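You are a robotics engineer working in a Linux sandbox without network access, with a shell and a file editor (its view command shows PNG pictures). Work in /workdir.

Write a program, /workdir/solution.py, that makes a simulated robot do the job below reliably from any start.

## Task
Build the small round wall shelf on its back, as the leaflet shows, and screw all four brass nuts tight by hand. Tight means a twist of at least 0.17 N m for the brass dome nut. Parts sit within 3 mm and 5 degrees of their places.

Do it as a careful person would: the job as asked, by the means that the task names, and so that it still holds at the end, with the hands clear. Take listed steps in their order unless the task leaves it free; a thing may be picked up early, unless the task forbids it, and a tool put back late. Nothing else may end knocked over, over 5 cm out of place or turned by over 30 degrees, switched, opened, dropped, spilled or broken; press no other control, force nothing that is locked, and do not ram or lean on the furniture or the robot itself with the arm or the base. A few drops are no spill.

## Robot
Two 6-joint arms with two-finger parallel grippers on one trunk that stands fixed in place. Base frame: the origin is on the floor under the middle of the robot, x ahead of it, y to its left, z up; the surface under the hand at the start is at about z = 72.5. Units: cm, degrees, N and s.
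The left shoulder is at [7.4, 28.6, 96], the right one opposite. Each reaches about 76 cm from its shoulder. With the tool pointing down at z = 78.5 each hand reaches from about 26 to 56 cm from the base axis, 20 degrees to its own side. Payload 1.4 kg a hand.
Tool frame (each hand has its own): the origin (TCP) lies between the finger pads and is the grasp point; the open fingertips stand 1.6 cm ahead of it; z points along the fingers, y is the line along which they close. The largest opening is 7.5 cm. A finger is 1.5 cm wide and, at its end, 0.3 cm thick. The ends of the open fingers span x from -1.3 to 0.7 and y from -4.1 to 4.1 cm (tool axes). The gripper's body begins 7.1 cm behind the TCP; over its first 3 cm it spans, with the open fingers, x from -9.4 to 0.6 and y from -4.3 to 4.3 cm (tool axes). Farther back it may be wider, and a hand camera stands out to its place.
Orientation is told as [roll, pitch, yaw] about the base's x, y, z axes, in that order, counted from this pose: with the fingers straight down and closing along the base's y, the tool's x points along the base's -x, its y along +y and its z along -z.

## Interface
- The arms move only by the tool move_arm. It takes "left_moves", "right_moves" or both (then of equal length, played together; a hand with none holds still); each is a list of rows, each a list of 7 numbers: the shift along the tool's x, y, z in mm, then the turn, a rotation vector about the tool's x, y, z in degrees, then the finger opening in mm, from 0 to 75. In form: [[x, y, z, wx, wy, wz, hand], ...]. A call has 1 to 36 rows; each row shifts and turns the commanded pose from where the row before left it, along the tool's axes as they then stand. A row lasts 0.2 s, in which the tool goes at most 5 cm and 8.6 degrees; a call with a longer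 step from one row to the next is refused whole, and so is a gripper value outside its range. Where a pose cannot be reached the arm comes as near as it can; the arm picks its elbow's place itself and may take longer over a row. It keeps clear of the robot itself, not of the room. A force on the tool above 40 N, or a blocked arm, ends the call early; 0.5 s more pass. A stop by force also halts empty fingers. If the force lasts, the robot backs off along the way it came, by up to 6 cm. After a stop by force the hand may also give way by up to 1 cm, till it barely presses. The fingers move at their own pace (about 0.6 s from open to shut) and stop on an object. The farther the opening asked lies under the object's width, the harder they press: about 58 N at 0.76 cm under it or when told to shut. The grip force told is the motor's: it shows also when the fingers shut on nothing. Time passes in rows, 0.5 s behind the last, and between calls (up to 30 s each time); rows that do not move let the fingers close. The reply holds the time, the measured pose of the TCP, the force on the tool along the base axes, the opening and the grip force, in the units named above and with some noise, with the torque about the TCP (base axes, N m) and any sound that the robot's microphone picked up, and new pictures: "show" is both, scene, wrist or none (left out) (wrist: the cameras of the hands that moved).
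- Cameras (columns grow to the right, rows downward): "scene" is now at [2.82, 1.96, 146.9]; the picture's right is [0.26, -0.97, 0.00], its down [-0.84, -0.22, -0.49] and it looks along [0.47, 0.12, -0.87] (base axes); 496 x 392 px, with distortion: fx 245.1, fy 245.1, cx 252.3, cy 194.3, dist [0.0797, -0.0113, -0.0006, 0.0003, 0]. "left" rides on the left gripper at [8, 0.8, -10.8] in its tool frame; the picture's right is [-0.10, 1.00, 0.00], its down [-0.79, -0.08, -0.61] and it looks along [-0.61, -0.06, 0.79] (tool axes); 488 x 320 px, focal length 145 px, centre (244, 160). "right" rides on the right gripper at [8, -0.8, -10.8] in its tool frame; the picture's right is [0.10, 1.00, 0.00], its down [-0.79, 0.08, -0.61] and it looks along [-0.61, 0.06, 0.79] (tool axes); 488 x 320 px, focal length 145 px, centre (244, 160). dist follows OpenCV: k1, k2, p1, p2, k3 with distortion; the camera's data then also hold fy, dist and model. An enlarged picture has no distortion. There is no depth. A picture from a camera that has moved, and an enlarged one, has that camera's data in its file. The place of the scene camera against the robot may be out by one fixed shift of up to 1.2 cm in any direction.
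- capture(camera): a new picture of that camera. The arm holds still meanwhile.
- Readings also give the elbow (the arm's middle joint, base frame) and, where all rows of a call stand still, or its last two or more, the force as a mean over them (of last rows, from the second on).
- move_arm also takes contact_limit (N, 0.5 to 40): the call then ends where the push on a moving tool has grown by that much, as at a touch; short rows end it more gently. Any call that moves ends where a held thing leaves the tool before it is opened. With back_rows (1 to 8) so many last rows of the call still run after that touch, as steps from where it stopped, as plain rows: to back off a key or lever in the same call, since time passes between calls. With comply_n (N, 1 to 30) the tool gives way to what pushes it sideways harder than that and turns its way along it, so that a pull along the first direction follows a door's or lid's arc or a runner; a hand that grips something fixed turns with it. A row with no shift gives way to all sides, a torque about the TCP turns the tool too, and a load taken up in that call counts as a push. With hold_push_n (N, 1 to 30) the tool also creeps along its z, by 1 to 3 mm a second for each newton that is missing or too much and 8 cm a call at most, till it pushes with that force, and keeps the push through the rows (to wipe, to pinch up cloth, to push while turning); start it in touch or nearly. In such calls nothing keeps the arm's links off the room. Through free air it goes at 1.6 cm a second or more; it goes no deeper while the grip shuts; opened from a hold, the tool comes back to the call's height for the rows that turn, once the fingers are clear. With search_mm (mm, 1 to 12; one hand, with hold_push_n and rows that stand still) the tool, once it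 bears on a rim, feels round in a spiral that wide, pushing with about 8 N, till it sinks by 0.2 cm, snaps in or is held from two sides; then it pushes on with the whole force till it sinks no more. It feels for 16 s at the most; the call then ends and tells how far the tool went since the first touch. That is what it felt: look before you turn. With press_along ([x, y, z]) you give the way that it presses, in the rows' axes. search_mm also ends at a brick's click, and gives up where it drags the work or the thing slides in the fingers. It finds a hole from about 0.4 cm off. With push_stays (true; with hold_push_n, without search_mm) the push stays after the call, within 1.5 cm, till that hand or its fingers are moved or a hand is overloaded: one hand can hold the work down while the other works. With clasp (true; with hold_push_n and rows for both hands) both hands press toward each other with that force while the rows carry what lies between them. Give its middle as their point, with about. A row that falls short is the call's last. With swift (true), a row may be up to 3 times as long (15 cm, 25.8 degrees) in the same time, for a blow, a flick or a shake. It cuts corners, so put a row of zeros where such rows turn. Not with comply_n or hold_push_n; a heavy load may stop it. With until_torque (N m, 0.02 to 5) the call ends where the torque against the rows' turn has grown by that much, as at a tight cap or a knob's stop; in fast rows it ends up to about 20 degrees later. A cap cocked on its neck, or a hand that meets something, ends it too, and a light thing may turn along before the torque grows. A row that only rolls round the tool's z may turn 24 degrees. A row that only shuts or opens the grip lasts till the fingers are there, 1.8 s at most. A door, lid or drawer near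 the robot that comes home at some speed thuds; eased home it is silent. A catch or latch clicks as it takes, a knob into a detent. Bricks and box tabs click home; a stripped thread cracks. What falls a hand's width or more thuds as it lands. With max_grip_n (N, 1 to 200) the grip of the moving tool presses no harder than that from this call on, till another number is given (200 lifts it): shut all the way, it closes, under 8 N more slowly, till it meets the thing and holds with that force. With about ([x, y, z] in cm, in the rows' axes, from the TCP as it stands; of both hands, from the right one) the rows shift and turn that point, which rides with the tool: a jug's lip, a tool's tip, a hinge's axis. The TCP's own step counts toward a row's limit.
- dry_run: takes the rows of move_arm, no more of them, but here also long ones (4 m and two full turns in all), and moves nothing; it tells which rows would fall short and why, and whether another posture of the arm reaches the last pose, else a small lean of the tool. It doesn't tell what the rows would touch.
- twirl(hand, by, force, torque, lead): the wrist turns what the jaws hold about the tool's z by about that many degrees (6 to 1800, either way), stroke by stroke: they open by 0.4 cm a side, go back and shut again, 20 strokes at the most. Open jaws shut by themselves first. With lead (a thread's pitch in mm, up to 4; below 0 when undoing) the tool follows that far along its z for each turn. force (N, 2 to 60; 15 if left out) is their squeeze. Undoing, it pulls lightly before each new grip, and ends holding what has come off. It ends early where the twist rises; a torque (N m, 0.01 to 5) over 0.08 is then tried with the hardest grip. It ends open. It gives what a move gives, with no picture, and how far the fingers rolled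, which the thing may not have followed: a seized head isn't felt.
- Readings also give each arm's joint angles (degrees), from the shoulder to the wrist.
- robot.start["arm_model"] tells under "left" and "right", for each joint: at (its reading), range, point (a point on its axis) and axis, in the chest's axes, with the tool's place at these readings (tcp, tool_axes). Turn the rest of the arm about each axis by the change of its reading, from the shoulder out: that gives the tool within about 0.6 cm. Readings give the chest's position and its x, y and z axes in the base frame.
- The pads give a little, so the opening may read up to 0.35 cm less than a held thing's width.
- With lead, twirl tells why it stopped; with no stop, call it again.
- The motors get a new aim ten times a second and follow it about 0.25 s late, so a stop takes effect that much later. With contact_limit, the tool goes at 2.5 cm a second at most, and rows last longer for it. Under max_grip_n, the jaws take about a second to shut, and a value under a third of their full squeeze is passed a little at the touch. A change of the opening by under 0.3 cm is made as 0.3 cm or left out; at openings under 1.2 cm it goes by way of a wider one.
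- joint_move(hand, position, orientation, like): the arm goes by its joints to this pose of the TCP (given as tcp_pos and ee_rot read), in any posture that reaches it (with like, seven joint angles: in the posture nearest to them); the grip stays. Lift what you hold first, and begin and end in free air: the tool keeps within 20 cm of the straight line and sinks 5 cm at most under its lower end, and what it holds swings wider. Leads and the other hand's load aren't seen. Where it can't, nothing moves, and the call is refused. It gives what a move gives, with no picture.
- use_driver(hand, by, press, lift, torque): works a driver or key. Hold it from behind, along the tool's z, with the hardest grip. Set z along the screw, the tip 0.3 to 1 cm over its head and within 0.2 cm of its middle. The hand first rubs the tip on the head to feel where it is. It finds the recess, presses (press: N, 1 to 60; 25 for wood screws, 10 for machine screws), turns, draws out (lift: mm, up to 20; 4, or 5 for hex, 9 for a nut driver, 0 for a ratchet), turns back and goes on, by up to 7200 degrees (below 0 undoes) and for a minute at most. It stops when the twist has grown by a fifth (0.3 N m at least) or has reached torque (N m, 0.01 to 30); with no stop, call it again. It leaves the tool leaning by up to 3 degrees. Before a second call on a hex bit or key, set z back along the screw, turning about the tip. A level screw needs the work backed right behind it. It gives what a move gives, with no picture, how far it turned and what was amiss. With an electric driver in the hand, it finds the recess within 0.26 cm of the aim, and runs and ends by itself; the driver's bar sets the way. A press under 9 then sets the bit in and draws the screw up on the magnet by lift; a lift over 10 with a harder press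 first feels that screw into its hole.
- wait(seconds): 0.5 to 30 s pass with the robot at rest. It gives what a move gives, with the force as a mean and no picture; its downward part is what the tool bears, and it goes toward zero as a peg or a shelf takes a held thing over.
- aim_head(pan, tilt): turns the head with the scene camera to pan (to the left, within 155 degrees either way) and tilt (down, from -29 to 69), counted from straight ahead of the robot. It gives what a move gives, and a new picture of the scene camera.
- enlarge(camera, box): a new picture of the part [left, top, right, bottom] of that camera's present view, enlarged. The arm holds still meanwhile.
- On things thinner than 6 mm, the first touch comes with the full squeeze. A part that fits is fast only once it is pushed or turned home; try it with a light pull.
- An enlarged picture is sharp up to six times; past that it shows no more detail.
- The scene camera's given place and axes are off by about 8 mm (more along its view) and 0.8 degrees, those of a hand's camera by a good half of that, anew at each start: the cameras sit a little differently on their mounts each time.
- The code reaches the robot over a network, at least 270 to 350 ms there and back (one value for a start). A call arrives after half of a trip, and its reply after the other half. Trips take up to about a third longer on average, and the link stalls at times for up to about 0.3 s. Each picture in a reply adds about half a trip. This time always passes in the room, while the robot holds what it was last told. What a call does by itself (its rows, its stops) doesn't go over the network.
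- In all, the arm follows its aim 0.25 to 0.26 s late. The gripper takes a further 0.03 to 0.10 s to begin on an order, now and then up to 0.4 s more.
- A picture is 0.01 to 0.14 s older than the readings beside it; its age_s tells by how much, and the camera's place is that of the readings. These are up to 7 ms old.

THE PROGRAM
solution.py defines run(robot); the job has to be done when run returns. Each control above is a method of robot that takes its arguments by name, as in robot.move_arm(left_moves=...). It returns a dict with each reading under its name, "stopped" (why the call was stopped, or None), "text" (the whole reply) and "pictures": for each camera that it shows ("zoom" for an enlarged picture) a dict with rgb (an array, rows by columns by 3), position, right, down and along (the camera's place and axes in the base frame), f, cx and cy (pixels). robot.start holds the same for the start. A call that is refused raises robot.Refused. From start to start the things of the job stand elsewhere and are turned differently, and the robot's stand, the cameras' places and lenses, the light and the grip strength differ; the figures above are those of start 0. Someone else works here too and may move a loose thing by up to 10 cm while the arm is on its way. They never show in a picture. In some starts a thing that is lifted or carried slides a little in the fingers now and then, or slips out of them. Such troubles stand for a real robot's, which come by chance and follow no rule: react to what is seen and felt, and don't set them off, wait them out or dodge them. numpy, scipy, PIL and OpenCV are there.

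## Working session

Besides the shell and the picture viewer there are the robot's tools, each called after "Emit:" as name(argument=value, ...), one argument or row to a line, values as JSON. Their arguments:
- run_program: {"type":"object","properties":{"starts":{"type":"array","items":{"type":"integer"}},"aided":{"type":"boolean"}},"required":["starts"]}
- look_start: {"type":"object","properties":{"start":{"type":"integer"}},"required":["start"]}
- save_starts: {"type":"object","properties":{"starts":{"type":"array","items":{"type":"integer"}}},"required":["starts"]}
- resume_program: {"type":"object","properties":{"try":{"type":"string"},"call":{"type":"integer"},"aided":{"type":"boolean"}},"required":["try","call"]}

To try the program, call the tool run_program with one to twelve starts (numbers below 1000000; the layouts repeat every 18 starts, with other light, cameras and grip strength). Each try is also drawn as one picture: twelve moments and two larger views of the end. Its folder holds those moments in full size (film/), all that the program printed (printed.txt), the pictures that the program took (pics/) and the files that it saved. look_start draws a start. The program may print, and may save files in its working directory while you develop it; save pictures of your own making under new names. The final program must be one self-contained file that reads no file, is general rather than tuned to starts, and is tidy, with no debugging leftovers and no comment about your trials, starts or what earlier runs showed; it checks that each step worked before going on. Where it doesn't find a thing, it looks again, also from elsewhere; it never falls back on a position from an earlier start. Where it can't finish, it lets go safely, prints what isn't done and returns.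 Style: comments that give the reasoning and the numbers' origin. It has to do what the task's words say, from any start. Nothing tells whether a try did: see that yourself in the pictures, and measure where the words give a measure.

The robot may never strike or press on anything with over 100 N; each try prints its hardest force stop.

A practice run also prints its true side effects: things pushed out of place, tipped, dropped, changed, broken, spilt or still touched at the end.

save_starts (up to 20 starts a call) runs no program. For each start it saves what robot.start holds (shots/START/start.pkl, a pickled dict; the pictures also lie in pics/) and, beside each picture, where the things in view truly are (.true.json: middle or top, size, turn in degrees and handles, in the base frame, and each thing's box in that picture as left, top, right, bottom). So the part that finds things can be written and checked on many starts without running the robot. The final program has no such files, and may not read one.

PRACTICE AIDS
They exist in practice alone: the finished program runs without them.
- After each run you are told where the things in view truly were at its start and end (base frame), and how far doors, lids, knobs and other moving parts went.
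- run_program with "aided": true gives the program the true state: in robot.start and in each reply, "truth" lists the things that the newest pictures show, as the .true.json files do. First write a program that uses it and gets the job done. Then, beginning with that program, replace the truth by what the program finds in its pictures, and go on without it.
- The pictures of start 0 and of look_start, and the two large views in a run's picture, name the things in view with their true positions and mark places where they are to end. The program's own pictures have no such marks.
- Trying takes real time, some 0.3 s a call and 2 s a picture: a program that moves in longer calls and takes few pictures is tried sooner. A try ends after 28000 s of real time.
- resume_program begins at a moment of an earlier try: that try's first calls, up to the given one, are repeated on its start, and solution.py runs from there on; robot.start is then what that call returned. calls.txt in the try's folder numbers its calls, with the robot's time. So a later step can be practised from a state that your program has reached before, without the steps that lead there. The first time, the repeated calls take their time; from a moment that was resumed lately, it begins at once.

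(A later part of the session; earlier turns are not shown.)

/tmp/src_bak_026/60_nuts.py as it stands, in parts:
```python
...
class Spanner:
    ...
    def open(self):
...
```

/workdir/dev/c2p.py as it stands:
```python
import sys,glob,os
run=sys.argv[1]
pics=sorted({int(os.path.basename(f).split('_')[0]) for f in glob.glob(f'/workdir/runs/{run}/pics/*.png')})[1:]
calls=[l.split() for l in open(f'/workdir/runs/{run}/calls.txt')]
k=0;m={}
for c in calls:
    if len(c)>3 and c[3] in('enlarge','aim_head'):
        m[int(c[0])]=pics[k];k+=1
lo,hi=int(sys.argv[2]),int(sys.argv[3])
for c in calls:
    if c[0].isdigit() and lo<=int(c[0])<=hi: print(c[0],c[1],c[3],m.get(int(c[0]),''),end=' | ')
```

View /workdir/dev/m2.png

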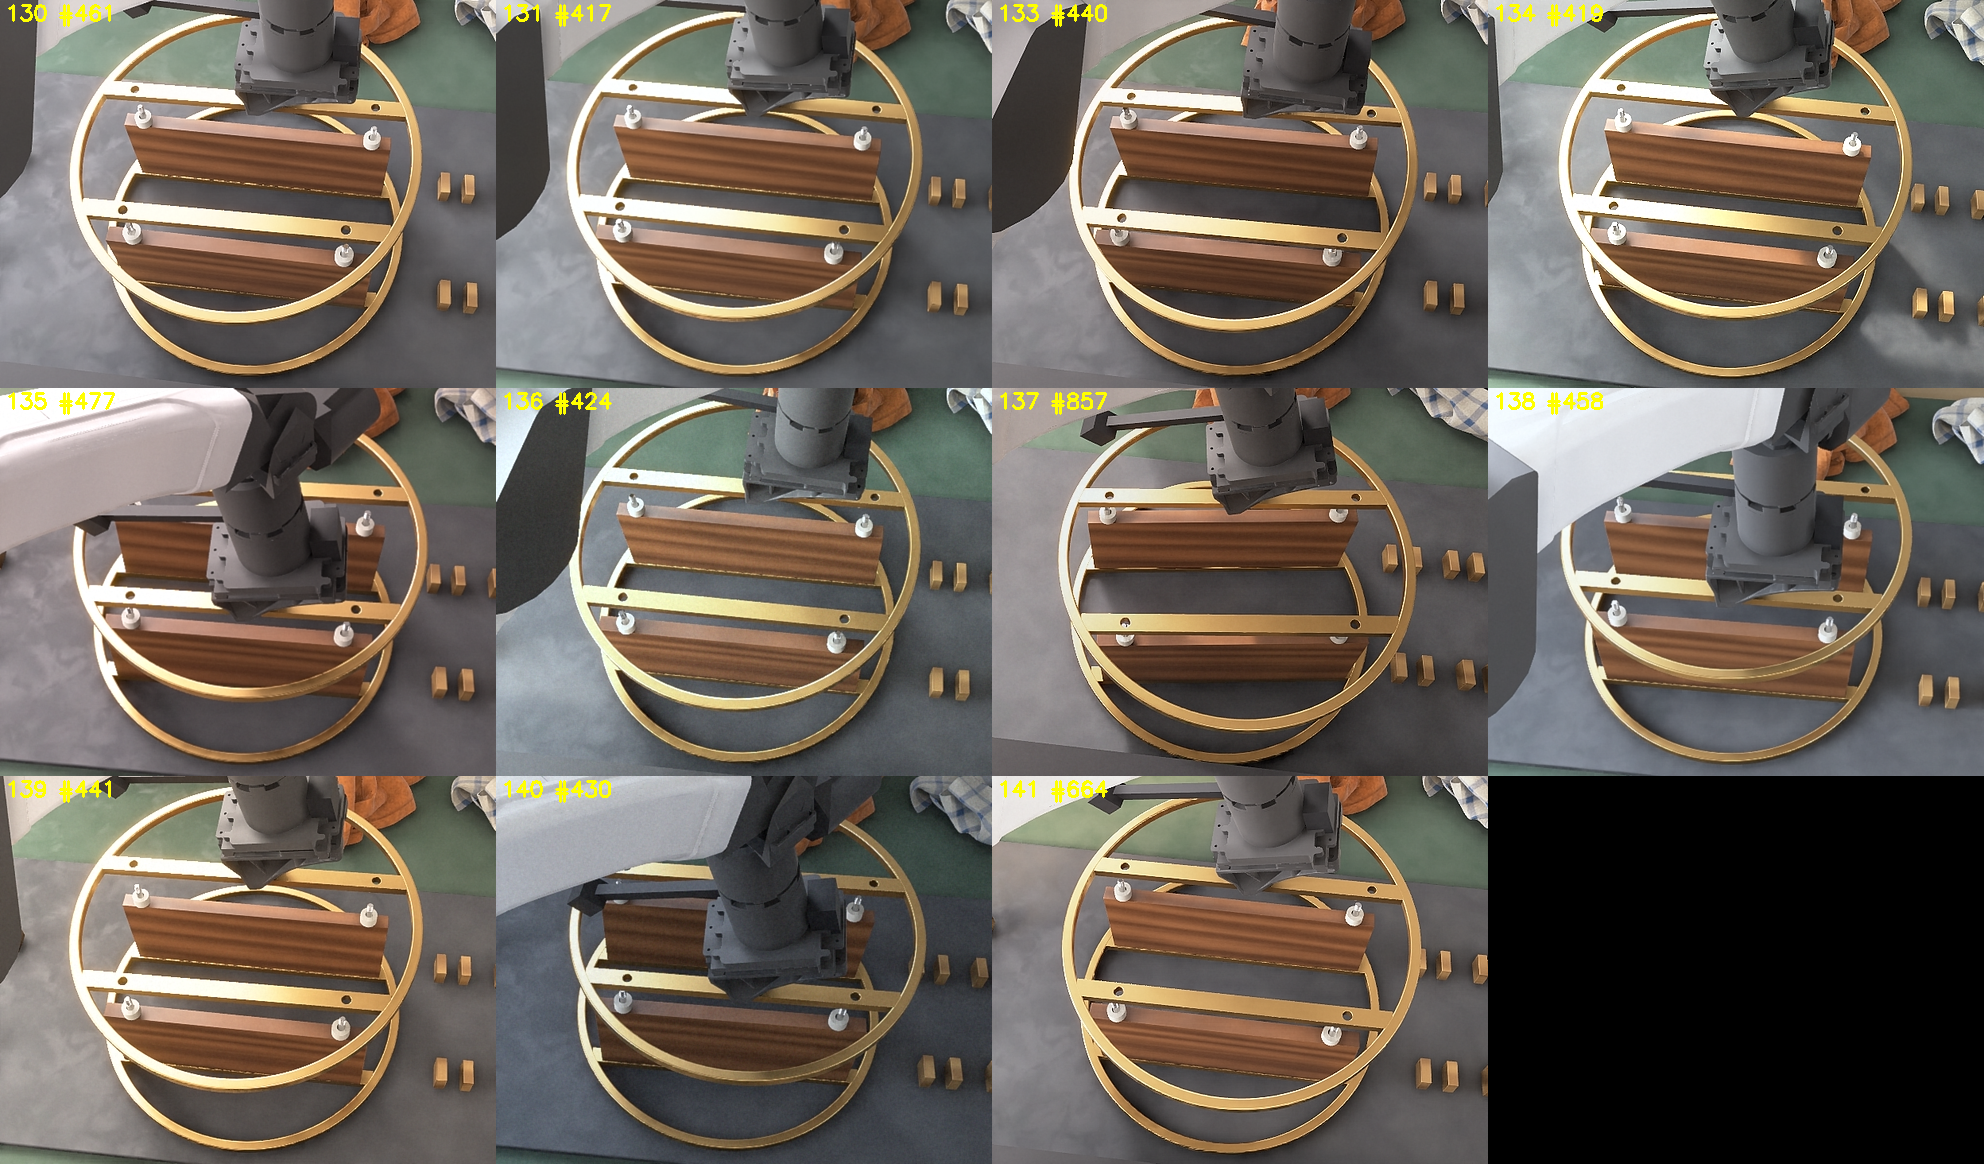

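```bash
cd /workdir; sed -n 235,420p src/50_job.py; python3 - <<'E'
import glob,os
for s in (135,140,132):
    fs=sorted(glob.glob(f'runs/039_start{s}/pics/*.png'),key=lambda f:int(os.path.basename(f).split('_')[0]))
    print(s,len(fs),fs[-1])
E
awk '$2>760 && $2<1250' runs/039_start132/calls.txt | cut -c1-110 | head -5
```

```text
        picture, found = self.photo(None, [apply(self.hoop.T, parts[0].centre)], 1), []
        for part in parts:
            part.parent = self.hoop
            found.append((fit([picture], [part], [part], self.things)[part][0], part))
        share, part = max(found, key=lambda item: item[0])
        note('SHOWS', kind, rod, '%.2f' % share, part.local[:3, 3])  #D
        return part if share > 0.6 else None

    # ---- the planks and the front hoop

    def choose_grip(self, arm, part, seat, options, opening):
        """The cheapest of some hand poses, in a big part's frame, that serve both where it lies and at its seat.

        Also returns how far short of the seat to let go: a hand that leans far would meet a rod.
        """
        def surcharge(option):
            grip, short = option
            poses = [shifted(self.hoop.T @ seat @ grip, lift * Z) for lift in (short, ROD_TIP + 0.6 - seat[2, 3])]
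            if (any(clearance(apply(T, rest), others) < 0.6 for T in (part.T @ grip, *poses))
                    or clearance(apply(grip, rest), part.shape.solids) < 0.7
                    or clearance(apply(part.T @ grip, tips), others + self.board.solids()) < 0.1):
                return np.inf
            return arm.strain([part.T @ grip]) + arm.strain(poses)

        others = self.near_obstacles(part)
        tips, rest = np.split(gripper_points(opening, arm.camera.local), [TIP_POINTS])
        options = [(cost + 12 * short, (grip, short)) for cost, grip in options for short in (0, 0.8, 1.6, 2.4)]
        cost, option = cheapest(options, surcharge)
        if option is None:
            raise Trouble("no grip on it is in reach")
        note('grip %.0f' % cost, option[1], option[0][:3, 3], option[0][:3, 2], arm.solve(part.T @ option[0]))  #D
        return option

    def take(self, arm, part, seat, options, opening, width, weight, middle):
        """Picks up a big part, looking again on the way down; returns how far short of its seat to let go."""
        def see(doubt):
            part.cov, points = doubt, outline_points(part)
            if not self.look(arm, [self.photo(arm, points, 4), self.photo(None, points, 2)], [part]):
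                raise Trouble("it is not where it was")

        arm.opening = opening
        for height in (9.0, 4.5):
            grip, short = self.choose_grip(arm, part, seat, options, opening - 1)
            self.travel(arm, arm.solve(shifted(part.T @ grip, height * Z)))
            see(sliding(0.05, 0.1))
        arm.settle(shifted(part.T @ grip, height * Z), (0.4, 0.4, 0.6, 2, 2, 2))
        arm.follow(arm.line(part.T @ grip))
        see(sliding(0.05, 0.1))
        arm.settle(part.T @ grip, (0.15, 0.2, 0.25, 0.7, 0.7, 0.7))
        if not arm.grip(part, width, weight, middle):
            raise Trouble("the fingers missed it")
        see(part.cov)
        arm.lift(4, 0.8)
        see(spread([0.1, 0.03, 0.1], [0.3, 1.5, 0.3]))
        note('grip is', twist_between(inverse(grip), part.local) / [1, 1, 1, DEG, DEG, DEG])  #D
        return short

    def fit_plank(self, bar):
        plank = self.planks[bar]
        arm, seat = self.nearest_arm(plank.T[:3, 3]), self.seats[plank]
        if self.is_seated(plank, shifted(seat, SEATED * Z)):
            return self.note_seated(plank, seat)
        # A plank is the same either way round: its own y is taken to point away from the arm.
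        if (plank.T[:3, 3] - arm.pivots[0]) @ plank.T[:3, 1] < 0:
            plank.local = plank.local @ upright(np.zeros(3), 180)
        options = []        # as upright, as deep and as near the middle as reach allows
        for lean in range(10, 76, 5):
            # The gripper's body has to stay above the plank's edge.
            depth = min(2.2, 7.1 * np.cos(lean * DEG) - 0.6 * np.sin(lean * DEG) - 1.4)
            options += [(lean + 3 * offset - 8 * depth, pose([0, -offset, PLANK_HIGH - depth], hand_axes(90, lean)))
                        for offset in (0, 2, 3, 4, 5, 6, 8)]
        short = self.take(arm, plank, seat, options, 4.5, PLANK_THICK, PLANK_WEIGHT[bar], PLANK_HIGH / 2 * Z)
        self.put_on_hoop(arm, seat, "plank", 4.5, short)

    def fit_front_hoop(self):
        seat = self.seats[self.front]
        if not self.on_rods(self.front, seat):
            self.start_front_hoop(seat)
        self.front.attach(self.hoop, spread(0.04, 0.2))
        for _ in range(12):
            if self.is_seated(self.front, seat):
                return self.note_seated(self.front, seat)
            self.press_front_hoop(seat)
        raise Trouble("it does not go down")

    def start_front_hoop(self, seat):
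        """Sets the front hoop on the rods and pushes it down as far as it will go level.

        Once it is on, it is never lifted: the whole shelf would come up with it.
        """
        arm, options = self.nearest_arm(self.front.T[:3, 3]), []
        # Across a bar, near its middle, with the fingertips reaching past it where there is room.
        ways = itertools.product(BAR_X, (0, -2.5, 2.5), (-0.45, 0.25), (-90, 90), range(-10, 36, 5))
        for x, y, tip, yaw, lean in ways:
            R = hand_axes(yaw, lean)
            cost = abs(x) + 3 * abs(y) + 30 * tip + abs(lean - EASY_LEAN) / 2
            options.append((cost, pose([x, y, tip] - R @ tip_corner(lean), R)))
        self.take(arm, self.front, seat, options, 4.5, 2 * BAR_HALF, HOOP_WEIGHT, np.zeros(3))
        self.bring_over(arm, seat)
        self.start_on_rods(arm, seat, "hoop")
        for push in (5, 8, 11, 14, 17):
            depths = self.depths(self.front)
            if self.is_seated(self.front, seat) or np.ptp(depths) > COCKED:
                break
            self.lower(arm, seat, depths.mean() + 0.3, np.inf, [push], straight=True)
        arm.let_go(4.0)
        self.gauge_front(arm)
        arm.lift(2.5)

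    def press_front_hoop(self, seat):
        """Presses with shut fingertips on the bar, toward the hole that stands highest."""
        depths, way = self.depths(self.front), ROD_TIP - seat[2, 3]
        hole = depths.argmin()
        (bar, side), lag = RODS[hole], depths[hole ^ 1] - depths[hole]      # against the bar's other hole
        spot = np.array([BAR_X[bar], side * (ROD_Y[bar] - 3.2) * min(lag / 0.25, 1), HOOP_THICK])
        ways = [(cost, arm, hand_axes(yaw, lean)) for arm in self.arms
                for lean, (cost, yaw, _) in self.stances(arm, SmallPart("spacer", self.front.T @ pose(spot))).items()]
        if not ways:
            raise Trouble("a corner of it is out of reach")
        _, arm, R = min(ways, key=lambda way: way[0])
        note('PRESS', arm.side, spot, R[:, 2])  #D

        def above(gap):
            return pose(apply(self.front.T, spot) + gap * Z - R @ [0.55, 0, FINGERTIP], R)

        arm.opening = 0
        self.travel(arm, arm.solve(above(2.5)))
        self.gauge_front(arm)
        arm.follow(arm.line(above(0.7), 0.8))
        arm.settle(above(0.7), (0.15, 0.15, 0.35, 3, 3, 5), FINGERTIP * Z)
        for push in (3, 6, 9, 12, 16, 20, 25):
            arm.follow(arm.line(above(-0.3), 0.4), free=False, push=push)
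            self.gauge_front(arm)
            note('PRESSED %d' % push, self.depths(self.front), 'tip', twist_between(above(0), arm.tool.T)[:3])  #D
            # Half a centimetre ahead of the others is as far as it goes without cocking.
            if (self.depths(self.front)[hole] > min(way - SEATED / 2, depths[hole] + 0.35)
                    or np.linalg.norm(twist_between(above(0), arm.tool.T)[:2]) > BAR_HALF):
                break
        arm.lift(2.5)

    # ---- spacers and nuts

    def stances(self, arm, part):
        """For each lean that serves for a small part on its rod: a cost, the best yaw, and the yaws round it."""
        def strain(yaw, lean):
            poses = [small_grip(part, part.centre + lift * Z, yaw, lean) for lift in (0, 3.5)]
            clear = arm.may_reach(poses[0]) and all(
                min(clearance(apply(T, points), obstacles) - 0.7, clearance(apply(T, points), [PLATE]) - 2) > 0
                for T in poses)
            return arm.strain(poses) if clear else np.inf

        def blindness(yaw, lean):
            """Leaning far, the hand's camera sees the part side on and misjudges its distance: the head must help."""
            body = placed(gripper_solids(0)[0], small_grip(part, part.centre, yaw, lean))
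            return max(0, lean - 30) * hidden(self.head.T[:3, 3], part.centre[None], [body], [])[0]

        points = gripper_points(2 * part.radius + 2 * FINGER_PLAY, arm.camera.local)[TIP_POINTS:]
        obstacles, swings, found = self.near_obstacles(None), np.arange(-90, 91, 15), {}
        yaws = arm.bearing(part.centre)[0] + swings
        for lean in range(0, max(LEANS) + 1, 5):
            strains = np.array([strain(yaw, lean) for yaw in yaws])
            # At 45 degrees, a push on the fingertips goes as much forward as down and shoves the shelf along.
            costs = strains + abs(swings) / 4 + abs(lean - 20) / 2 + 4 * max(0, lean - 40)
            if part.kind == "spacer":
                costs += [blindness(yaw, lean) for yaw in yaws]
            low = high = best = costs.argmin()
            while low > 0 and strains[low - 1] < strains[best] + 20:
                low -= 1
            while high < len(yaws) - 1 and strains[high + 1] < strains[best] + 20:
                high += 1
            # A nut takes six turns, so short strokes are dear; they also show that the arm is cramped.
            cost = costs[best] + 6 * 360 / max(yaws[high] - yaws[low], 1)
            if part.kind == "nut":
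                cost += blindness(yaws[high], lean)     # it is set on where a stroke begins
            found[lean] = cost, yaws[best], (yaws[high], yaws[low])
        least = min(found.values())[0]
        return {lean: stance for lean, stance in found.items() if stance[0] < least + 15}

    def stances_at_rod(self, kind, rod, height):
        """The arm for a rod and its stances there."""
        def passing(arm):
            """The arm that is far from the parts needs them passed over, and a place for that."""
            if arm is self.nearest_arm(apply(self.board.T, PARTS_END * Y)):
                return 0
            spots = self.free_spots(part, arm, dict.fromkeys(stances[arm], 0))
            return 12 + (max(0, spots[0][0]) / 3 if spots else 70)
135 552 runs/039_start135/pics/1425_zoom.png
140 578 runs/039_start140/pics/1525_zoom.png
132 1410 runs/039_start132/pics/2480_zoom.png
466 767.0 s move_arm
467 767.3 s enlarge
468 767.8 s enlarge
469 775.1 s move_arm
470 775.4 s enlarge
```

```bash
cd /workdir; python3 - <<'E'
import cv2,glob,numpy as np
t=[]
for s,ns in ((135,(460,466,470,476)),(140,(413,419,423,429))):
    for n in ns:
        f=glob.glob(f'runs/039_start{s}/pics/{n:03d}_*.png')[0]
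        im=cv2.imread(f); im=np.pad(im,((0,392-im.shape[0]),(0,496-im.shape[1]),(0,0))); cv2.putText(im,f'{s} #{n}',(5,20),0,0.7,(0,255,255),2); t.append(im)
cv2.imwrite('dev/m2.png',np.vstack([np.hstack(t[k:k+4]) for k in (0,4)]))
E
```

```text
Traceback (most recent call last):
  File "<stdin>", line 5, in <module>
IndexError: list index out of range
```

View /workdir/dev/m2.png

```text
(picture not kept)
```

```bash
cd /workdir; python3 - <<'E'
import cv2,glob,os,numpy as np
def nums(s): return sorted({int(os.path.basename(f).split('_')[0]) for f in glob.glob(f'runs/039_start{s}/pics/*.png')})
def tile(s,n):
    f=glob.glob(f'runs/039_start{s}/pics/{n:03d}_*.png')[0]
    im=cv2.imread(f); im=np.pad(im,((0,392-im.shape[0]),(0,496-im.shape[1]),(0,0))); cv2.putText(im,f'{s} #{n}',(5,20),0,0.7,(0,255,255),2); return im
t=[]
for s,k in ((135,477),(140,430)):
    N=nums(s); i=N.index(k)
    t+=[tile(s,N[j]) for j in (i-1,i+1,i+2,i+3)]
N=nums(132)
# start 132: pictures from the hoop's fitting on, and the last ones
import json
sel=[n for n in N if n>=520][:0]
a=[n for n in N if 500<n<700]
t+=[tile(132,n) for n in (a[0],a[10],a[20],a[21],a[40],a[41],N[-12],N[-11])]
cv2.imwrite('dev/m2.png',np.vstack([np.hstack(t[k:k+4]) for k in range(0,len(t),4)]))
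E
python3 dev/c2p.py 039_start132 440 620
```

```text
440 729.9 move_arm  | 441 731.3 move_arm  | 442 732.8 move_arm  | 443 734.2 move_arm  | 444 734.5 enlarge 492 | 445 735.0 enlarge 493 | 446 736.9 move_arm  | 447 738.4 move_arm  | 448 739.9 move_arm  | 449 741.4 move_arm  | 450 742.8 move_arm  | 451 744.3 move_arm  | 452 745.8 move_arm  | 453 746.1 enlarge 501 | 454 746.7 enlarge 502 | 455 748.7 move_arm  | 456 750.1 move_arm  | 457 750.5 enlarge 505 | 458 751.0 enlarge 506 | 459 753.0 move_arm  | 460 754.5 move_arm  | 461 754.8 enlarge 509 | 462 755.3 enlarge 510 | 463 758.3 move_arm  | 464 758.6 enlarge 512 | 465 759.2 enlarge 513 | 466 767.0 move_arm  | 467 767.3 enlarge 516 | 468 767.8 enlarge 517 | 469 775.1 move_arm  | 470 775.4 enlarge 519 | 471 775.9 enlarge 520 | 472 783.1 move_arm  | 473 783.4 enlarge 522 | 474 783.9 enlarge 523 | 475 790.5 move_arm  | 476 790.8 enlarge 525 | 477 791.3 enlarge 526 | 478 798.0 move_arm  | 479 798.4 enlarge 528 | 480 798.9 enlarge 529 | 481 809.9 move_arm  | 482 810.2 enlarge 532 | 483 810.7 enlarge 533 | 484 813.1 move_arm  | 485 814.5 move_arm  | 486 814.9 enlarge 536 | 487 815.4 enlarge 537 | 488 822.1 move_arm  | 489 827.8 move_arm  | 490 828.1 enlarge 540 | 491 828.6 enlarge 541 | 492 832.0 move_arm  | 493 834.5 move_arm  | 494 834.8 enlarge 544 | 495 835.3 enlarge 545 | 496 838.5 move_arm  | 497 838.9 enlarge 547 | 498 839.3 enlarge 548 | 499 842.9 move_arm  | 500 843.3 enlarge 550 | 501 843.8 enlarge 551 | 502 847.4 move_arm  | 503 847.7 enlarge 553 | 504 848.2 enlarge 554 | 505 851.8 move_arm  | 506 852.1 enlarge 556 | 507 852.6 enlarge 557 | 508 856.6 move_arm  | 509 857.0 enlarge 560 | 510 857.5 enlarge 561 | 511 861.4 move_arm  | 512 861.8 enlarge 563 | 513 862.3 enlarge 564 | 514 865.7 move_arm  | 515 869.2 move_arm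  | 516 869.6 enlarge 567 | 517 870.1 enlarge 568 | 518 873.6 move_arm  | 519 876.0 move_arm  | 520 876.3 enlarge 571 | 521 876.9 enlarge 572 | 522 880.1 move_arm  | 523 880.4 enlarge 574 | 524 880.9 enlarge 575 | 525 884.4 move_arm  | 526 884.7 enlarge 577 | 527 885.2 enlarge 578 | 528 888.7 move_arm  | 529 889.1 enlarge 580 | 530 889.6 enlarge 581 | 531 893.2 move_arm  | 532 893.5 enlarge 583 | 533 894.0 enlarge 584 | 534 898.0 move_arm  | 535 898.3 enlarge 587 | 536 898.8 enlarge 588 | 537 902.7 move_arm  | 538 903.0 enlarge 590 | 539 903.5 enlarge 591 | 540 906.8 move_arm  | 541 910.3 move_arm  | 542 910.6 enlarge 594 | 543 911.2 enlarge 595 | 544 914.5 move_arm  | 545 916.7 move_arm  | 546 917.0 enlarge 598 | 547 917.6 enlarge 599 | 548 920.8 move_arm  | 549 921.1 enlarge 601 | 550 921.6 enlarge 602 | 551 925.2 move_arm  | 552 925.5 enlarge 604 | 553 926.0 enlarge 605 | 554 929.5 move_arm  | 555 929.9 enlarge 607 | 556 930.4 enlarge 608 | 557 934.0 move_arm  | 558 934.4 enlarge 610 | 559 934.8 enlarge 611 | 560 938.9 move_arm  | 561 939.3 enlarge 613 | 562 939.8 enlarge 614 | 563 943.8 move_arm  | 564 944.1 enlarge 616 | 565 944.6 enlarge 617 | 566 948.0 move_arm  | 567 951.6 move_arm  | 568 952.0 enlarge 621 | 569 952.5 enlarge 622 | 570 956.0 move_arm  | 571 958.5 move_arm  | 572 958.8 enlarge 625 | 573 959.3 enlarge 626 | 574 962.7 move_arm  | 575 963.0 enlarge 628 | 576 963.5 enlarge 629 | 577 967.2 move_arm  | 578 967.5 enlarge 631 | 579 968.1 enlarge 632 | 580 972.0 move_arm  | 581 972.3 enlarge 634 | 582 972.8 enlarge 635 | 583 976.6 move_arm  | 584 977.0 enlarge 637 | 585 977.5 enlarge 638 | 586 981.5 move_arm  | 587 981.9 enlarge 640 | 588 982.3 enlarge 641 | 589 986.4 move_arm  | 590 986.8 enlarge 643 | 591 987.2 enlarge 644 | 592 990.7 move_arm  | 593 994.5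 move_arm  | 594 994.8 enlarge 647 | 595 995.3 enlarge 648 | 596 998.8 move_arm  | 597 1001.0 move_arm  | 598 1001.4 enlarge 652 | 599 1001.9 enlarge 653 | 600 1005.3 move_arm  | 601 1005.6 enlarge 655 | 602 1006.2 enlarge 656 | 603 1010.0 move_arm  | 604 1010.4 enlarge 658 | 605 1010.9 enlarge 659 | 606 1014.9 move_arm  | 607 1015.2 enlarge 661 | 608 1015.7 enlarge 662 | 609 1019.5 move_arm  | 610 1019.9 enlarge 664 | 611 1020.3 enlarge 665 | 612 1024.6 move_arm  | 613 1024.9 enlarge 667 | 614 1025.4 enlarge 668 | 615 1029.7 move_arm  | 616 1030.1 enlarge 670 | 617 1030.5 enlarge 671 | 618 1034.1 move_arm  | 619 1037.9 move_arm  | 620 1038.2 enlarge 674 | 
```

View /workdir/dev/m2.png

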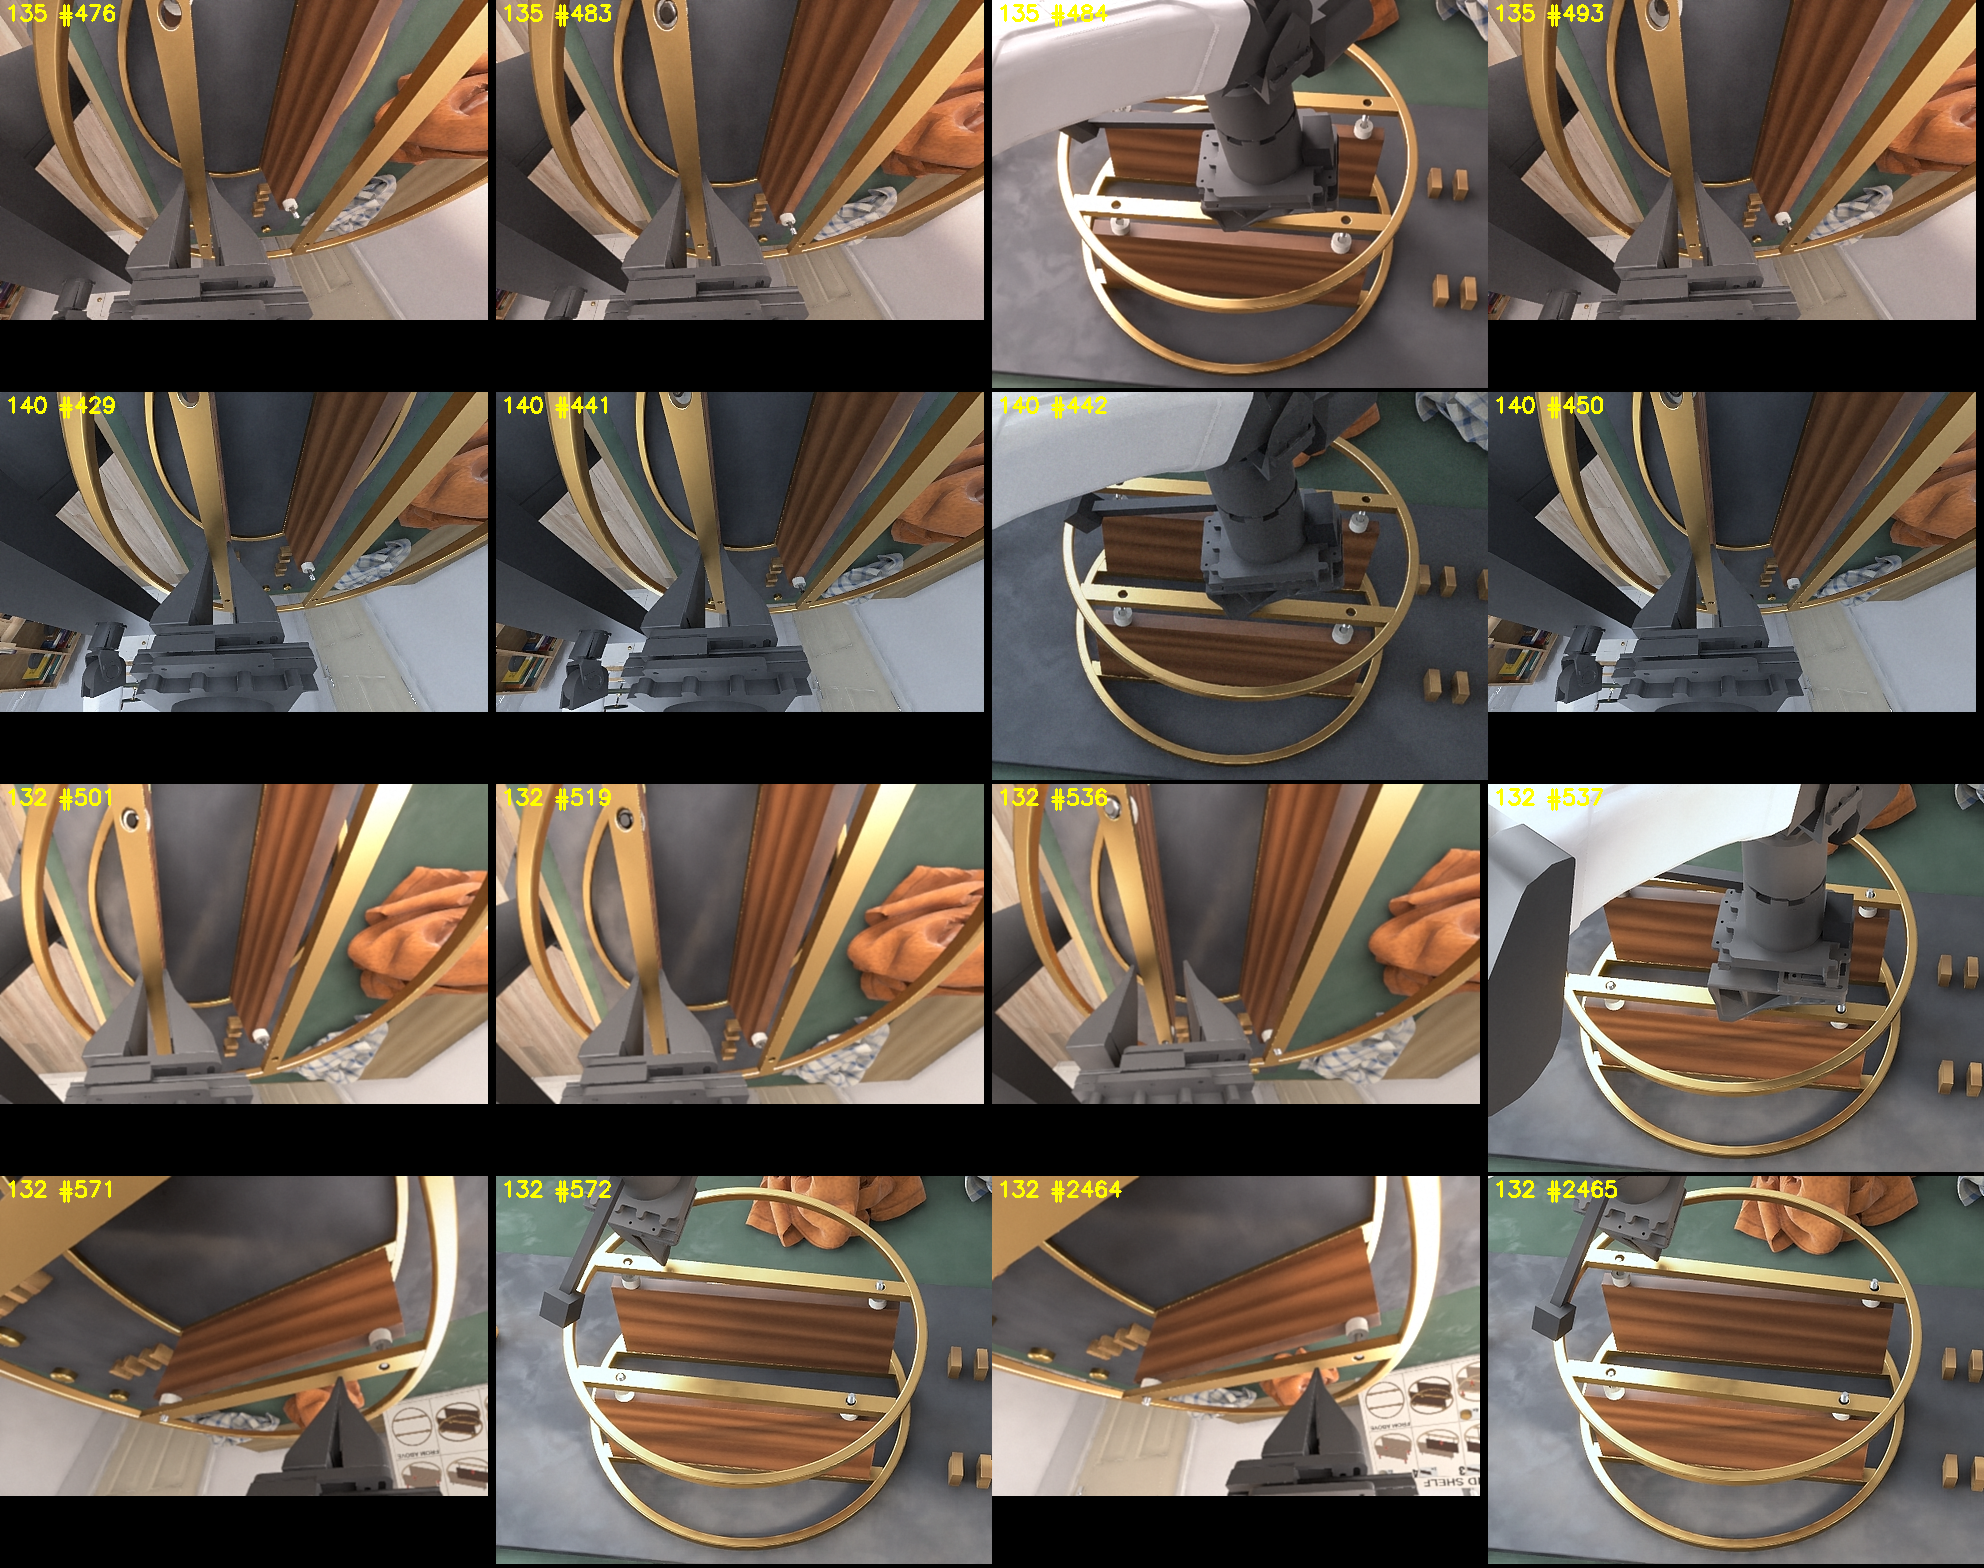

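```bash
cd /workdir; python3 - <<'E'
import cv2,glob,os,json,numpy as np
def nums(s): return sorted({int(os.path.basename(f).split('_')[0]) for f in glob.glob(f'runs/039_start{s}/pics/*.png')})
def load(s,n): return cv2.imread(glob.glob(f'runs/039_start{s}/pics/{n:03d}_*.png')[0])
def lab(im,t): im=cv2.resize(im,(496,392),interpolation=cv2.INTER_CUBIC); cv2.putText(im,t,(5,20),0,0.7,(0,255,255),2); return im
t=[]
for s,p,k in ((135,[50.4,15.1,85],477),(140,[49.2,10.6,85],430)):
    c=[]
    for n in nums(s):
        f=glob.glob(f'runs/039_start{s}/pics/{n:03d}_*.json')[0]; d=json.load(open(f))
        if d['position'][2]<135 or n<100: continue
        v=np.array(p)-d['position']; z=v@d['along']; u=d['cx']+d['f']*(v@d['right'])/z; w=d['cy']+d['f']*(v@d['down'])/z
        if 30<u<466 and 30<w<362: c.append((n,u,w,d['f']))
    before=[x for x in c if x[0]<k-8 and x[3]>1200][-2:]; after=c[-2:]
    for n,u,w,f in before+after:
        r=int(4*f/80); im=np.pad(load(s,n),((300,300),(300,300),(0,0))); u=int(u)+300; w=int(w)+300
        t.append(lab(im[w-int(r*.8):w+int(r*.8),u-r:u+r],f'{s} #{n}'))
for n,b in ((501,(90,0,190,80)),(519,(90,0,190,80)),(536,(70,0,170,80)),(537,(80,160,200,255)),(571,(330,130,450,225)),(572,(80,55,200,150)),(2464,(310,120,430,215)),(2465,(80,55,200,150))):
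    t.append(lab(load(132,n)[b[1]:b[3],b[0]:b[2]],f'132 #{n}'))
while len(t)%4: t.append(t[0]*0)
cv2.imwrite('dev/m2.png',np.vstack([np.hstack(t[k:k+4]) for k in range(0,len(t),4)]))
E
grep -n "ROD_TIP\|HOOP_THICK\|SPACER_HIGH" src/10_geometry.py | head; grep -h "PRESS\|SLIDE\|DIP" runs/03[0-6]_start*/printed.txt | grep -c PRESSED; grep -l "does not go down" runs/*/printed.txt
```

```text
127:RING_OUTER, RING_INNER, HOOP_THICK = 15.44, 14.59, 0.82
132:SPACER_RADIUS, SPACER_HIGH, SPACER_BORE = 0.805, 1.0, 0.355
142:PLANK_SEAT, SPACER_SEAT, FRONT_SEAT, NUT_SEAT = np.cumsum([0.97, PLANK_HIGH, SPACER_HIGH, HOOP_THICK])
143:ROD_TIP = ROD_TOP + 0.1
228:    for z, up in ((HOOP_THICK, wide), (0, -wide)):
229:        edges.append(round_edge(z * Z, RING_OUTER, (0, up), (HOOP_THICK, 0)))
230:        inner = round_edge(z * Z, RING_INNER, (0, up), (-HOOP_THICK, 0))
234:        low, high = np.array([x - BAR_HALF, -half, 0]), np.array([x + BAR_HALF, half, HOOP_THICK])
238:        edges += [round_edge(rod_foot(rod) + HOOP_THICK * Z, HOLE_RADIUS, (0, 1), (0, 1)) for rod in RODS]
243:    foot = rod_foot(rod) + HOOP_THICK * Z
0
runs/039_start132/printed.txt
```

View /workdir/dev/m2.png

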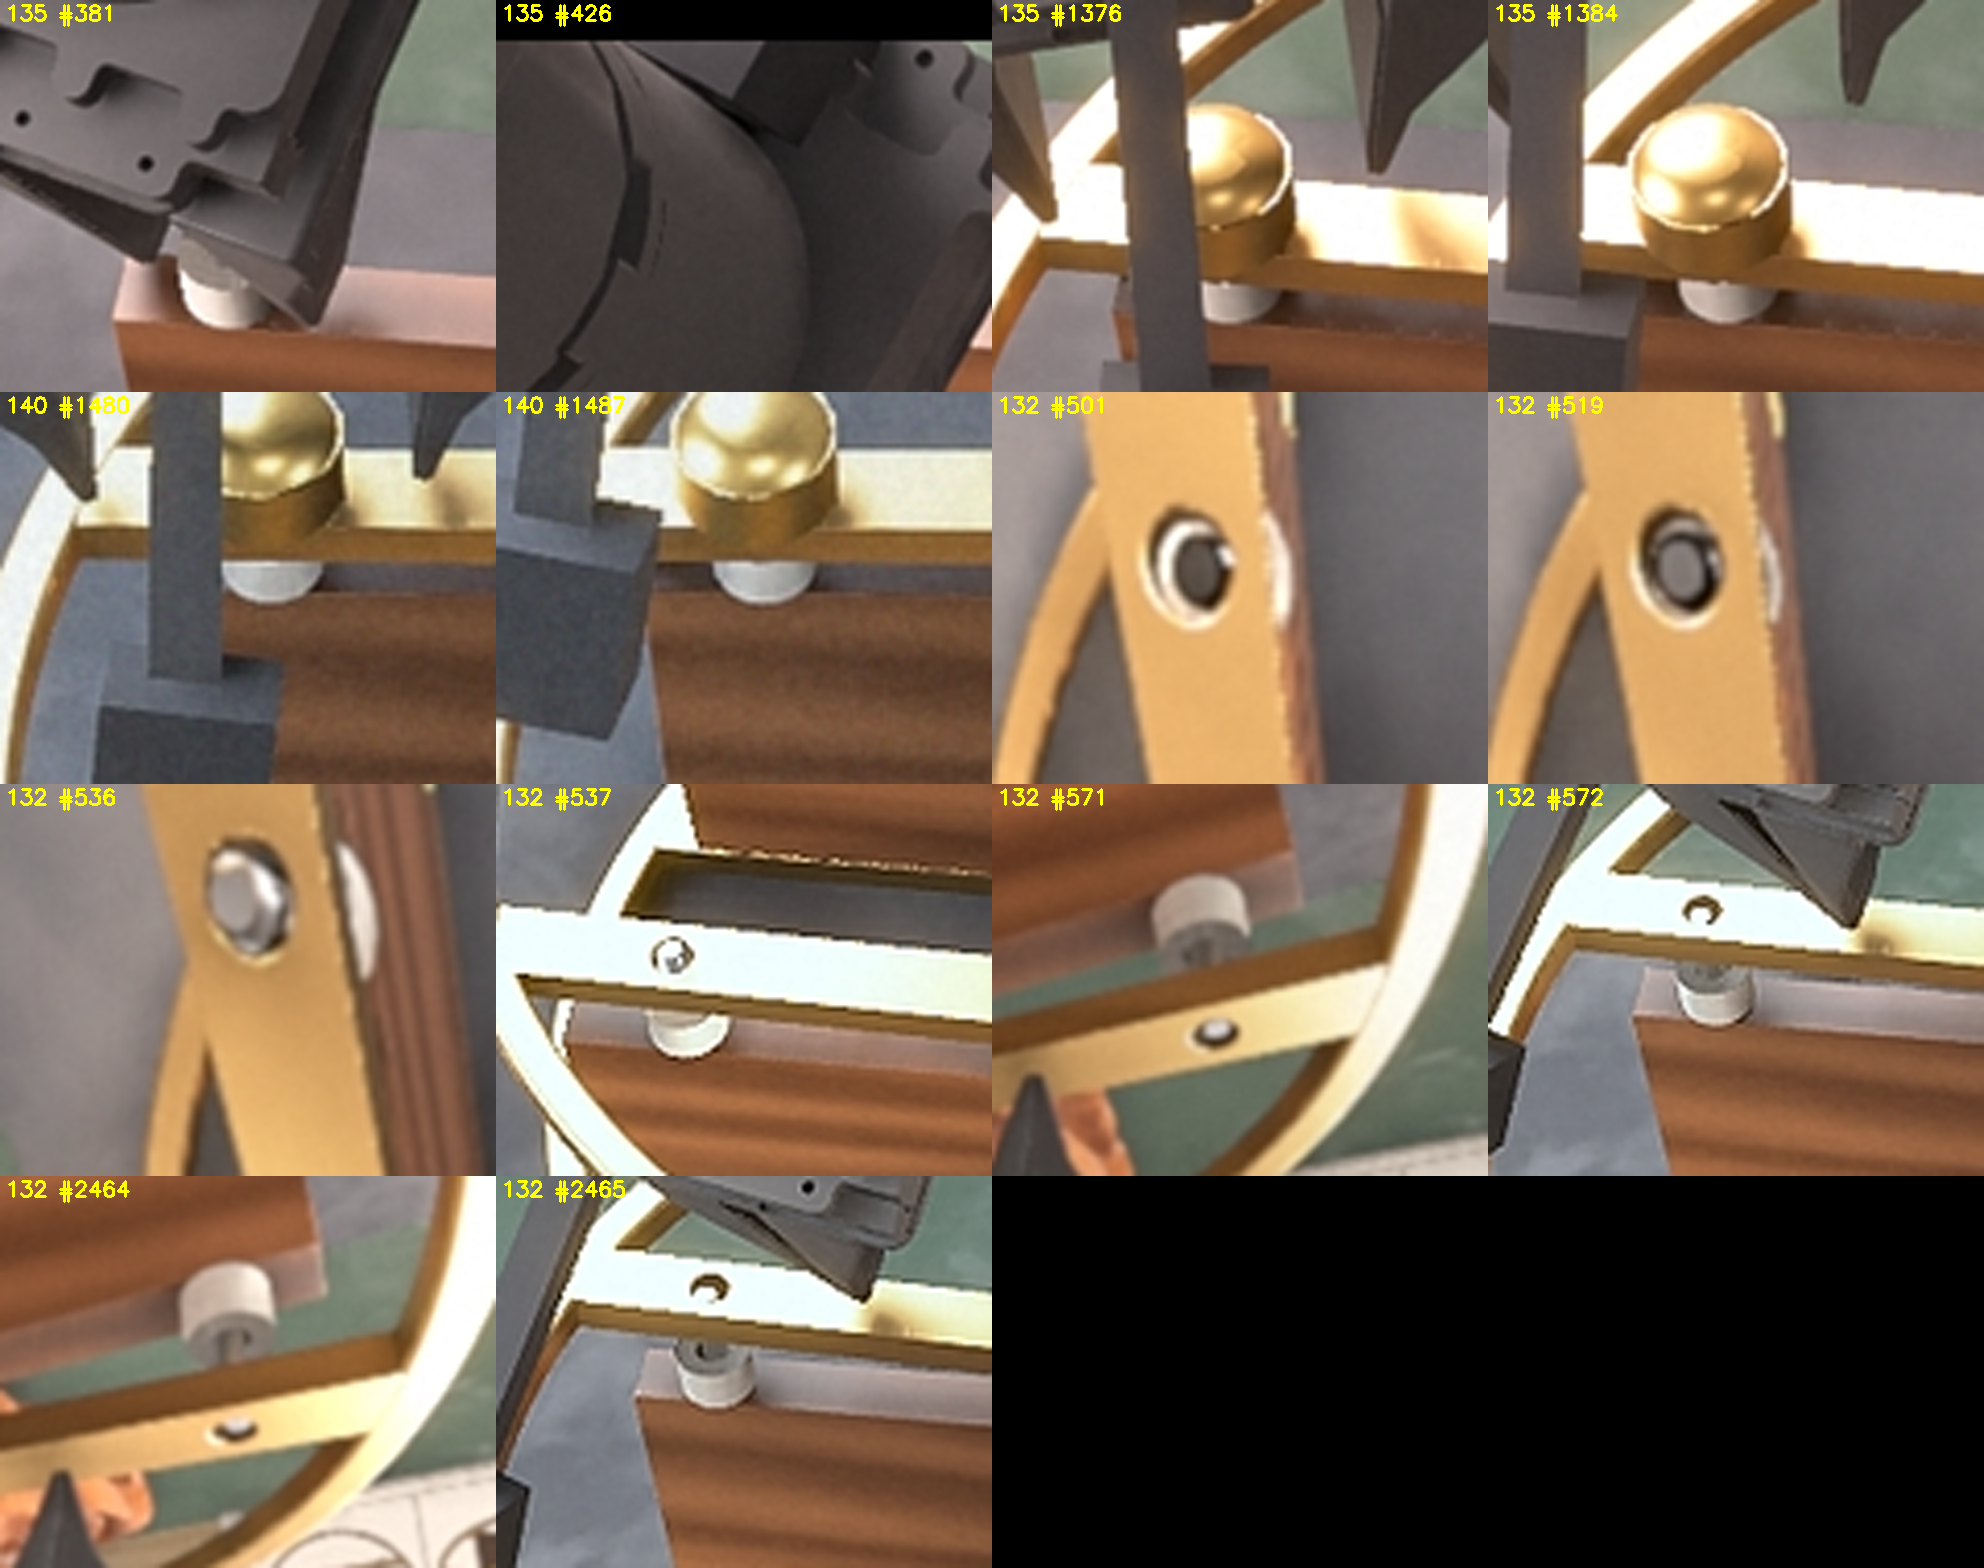

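```bash
cd /workdir; python3 - <<'E'
import cv2,glob,os,json,numpy as np
s=132
def load(n): return cv2.imread(glob.glob(f'runs/039_start{s}/pics/{n:03d}_*.png')[0])
def lab(im,t): im=cv2.resize(im,(496,392),interpolation=cv2.INTER_CUBIC); cv2.putText(im,t,(5,20),0,0.7,(0,255,255),2); return im
t=[]
for n in (544,547,550,553,556,560,563,567): t.append(lab(load(n)[90:320,220:488],f'#{n}'))
for n in (545,551,557,564,575,581,588,591): t.append(lab(load(n)[0:240,40:344],f'#{n}'))
cv2.imwrite('dev/m2.png',np.vstack([np.hstack(t[k:k+4]) for k in range(0,len(t),4)]))
E
grep -h "PRESS" runs/*/printed.txt | head -60; sed -n '/def follow/,/def settle/p' src/30_arm.py | head -120
```

```text
    def follow(self, path, free=True, push=0.0, wiggle=False, **options):
        """Runs through postures, one a row, leading each joint by its friction, and comes to rest.

        In `free` air, whatever a joint falls short by is taken into its bias.
        On the way the big joints `push` down with so many newtons. A `wiggle` goes on a while at the end.
        """
        path = np.array([self.q, *path])
        ahead = path[np.minimum(np.arange(1, len(path)) + 1, len(path) - 1)] - path[:-1]
        way = np.where(abs(ahead) > 0.01, np.sign(ahead), 0) * (np.ptp(path, axis=0) > 0.15)
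        lead = -push * self.jacobian(self.q)[2] / DEG / 100 / STIFFNESS * [1, 1, 1, 0, 0, 0]
        commands = [self.resting(q) + self.band * w + lead for q, w in zip(path[1:], way)]
        if wiggle:
            commands = [command + WIGGLE[row // 2 % 7]
                        for row, command in enumerate(commands + commands[-1:] * 14)] + commands[-1:]
        done = self.play(commands + commands[-1:] * 3 + [self.resting(path[-1])], **options)
        dlog(self, path, way[-1], commands[-1], free)  #D
        if done and free:
            short = np.clip(path[-1] - self.q, -1.5, 1.5)
            self.bias += 0.55 * short
            self.band = np.clip(self.band + 0.12 * short * way[-1], 0.6 * DEAD_BAND, 1.8 * DEAD_BAND)
        return done

    def ramp(self, start, end, speed=3.0):
        """Postures from one to another, about `speed` cm or twice as many degrees a row, easing in at the end."""
        step = twist_between(self.chain(start)[0], self.chain(end)[0])
        length = max(np.linalg.norm(step[:3]), np.linalg.norm(step[3:]) / DEG / 2, abs(end - start).max() / 2)
        count = int(length / speed) + 2
        shares = np.r_[np.arange(1, count - 1), count - 1.3, count - 1] / (count - 1)
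        return [start + share * (end - start) for share in shares]

    def line(self, T, speed=1.5, start=None):
        """Postures along a straight line of the tool to T, as far as it is in reach."""
        start = q = self.q if start is None else start
        begin, path = self.predict(q), []
        step = twist_between(begin, T)
        count = 1 + int(max(np.linalg.norm(step[:3]), np.linalg.norm(step[3:]) / DEG / 2) / speed)
        for k in range(1, count + 1):
            q = self.solve(twisted(begin, step * k / count), q)
            if q is None:
                break
            path.append(q)
        return path or [start]

    def lowest(self, q):
        """The height of the lowest point of the hand and what it holds, in a posture."""
        return apply(self.predict(q), self.points())[:, 2].min()

    def rise(self, q, height, speed=2.0):
        """Postures that take the hand straight up till all of it is above a height; out of reach, on an arc."""
        lack = height - self.lowest(q)
        path = [q] + (self.line(shifted(self.predict(q), lack * Z), speed, q) if lack > 0.3 else [])
        while self.lowest(path[-1]) < height - 0.4 and len(path) < 25:
            path.append(self.unfolded(path[-1] - 2 * SHOULDER, GUARD_ROOM))
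        return path

    def pulse(self, step):
        """Moves joints by fractions of a degree: a command held would stick, then slip too far."""
        before, way = self.q, np.sign(step) * (abs(step) > 0.035)
        kick = way * (self.floor + abs(step) / PULSE_GAIN)
        self.play([self.resting(before), self.resting(before) + kick, self.resting(before + step * abs(way))])
        moved = (self.q - before) * way
        lack = np.where(moved > 0.05, (abs(step) - moved) / PULSE_GAIN, 0.25 + abs(step)).clip(-1, 1)
        self.bias += 0.45 * lack * way
        self.floor = np.clip(self.floor + 0.2 * lack * abs(way), 0.6 * PULSE_FLOOR, 1.8 * PULSE_FLOOR)

    def miss(self, T, at, gap=None):
        """The twist that a point of the tool lacks to be at T, and how the joints change it.

        With a `gap`, the tool is to stand that far above T, on the arc along which the
        shoulder alone will lower it.
        """
        here = apply(self.tool.T, at)
        miss, J = np.r_[apply(T, at) - here, twist_between(self.tool.T, T)[3:]], self.jacobian(self.q, here)
        if gap is not None:
            along_arc = np.eye(6) - np.outer(J[:, 1] / J[2, 1] * [1, 1, 0, 1, 1, 1], np.eye(6)[2])
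            miss, J = along_arc @ miss + gap * np.eye(6)[2], along_arc @ J
        return miss, J

    def settle(self, T, tolerance, at=np.zeros(3), gap=None, tries=7):
```

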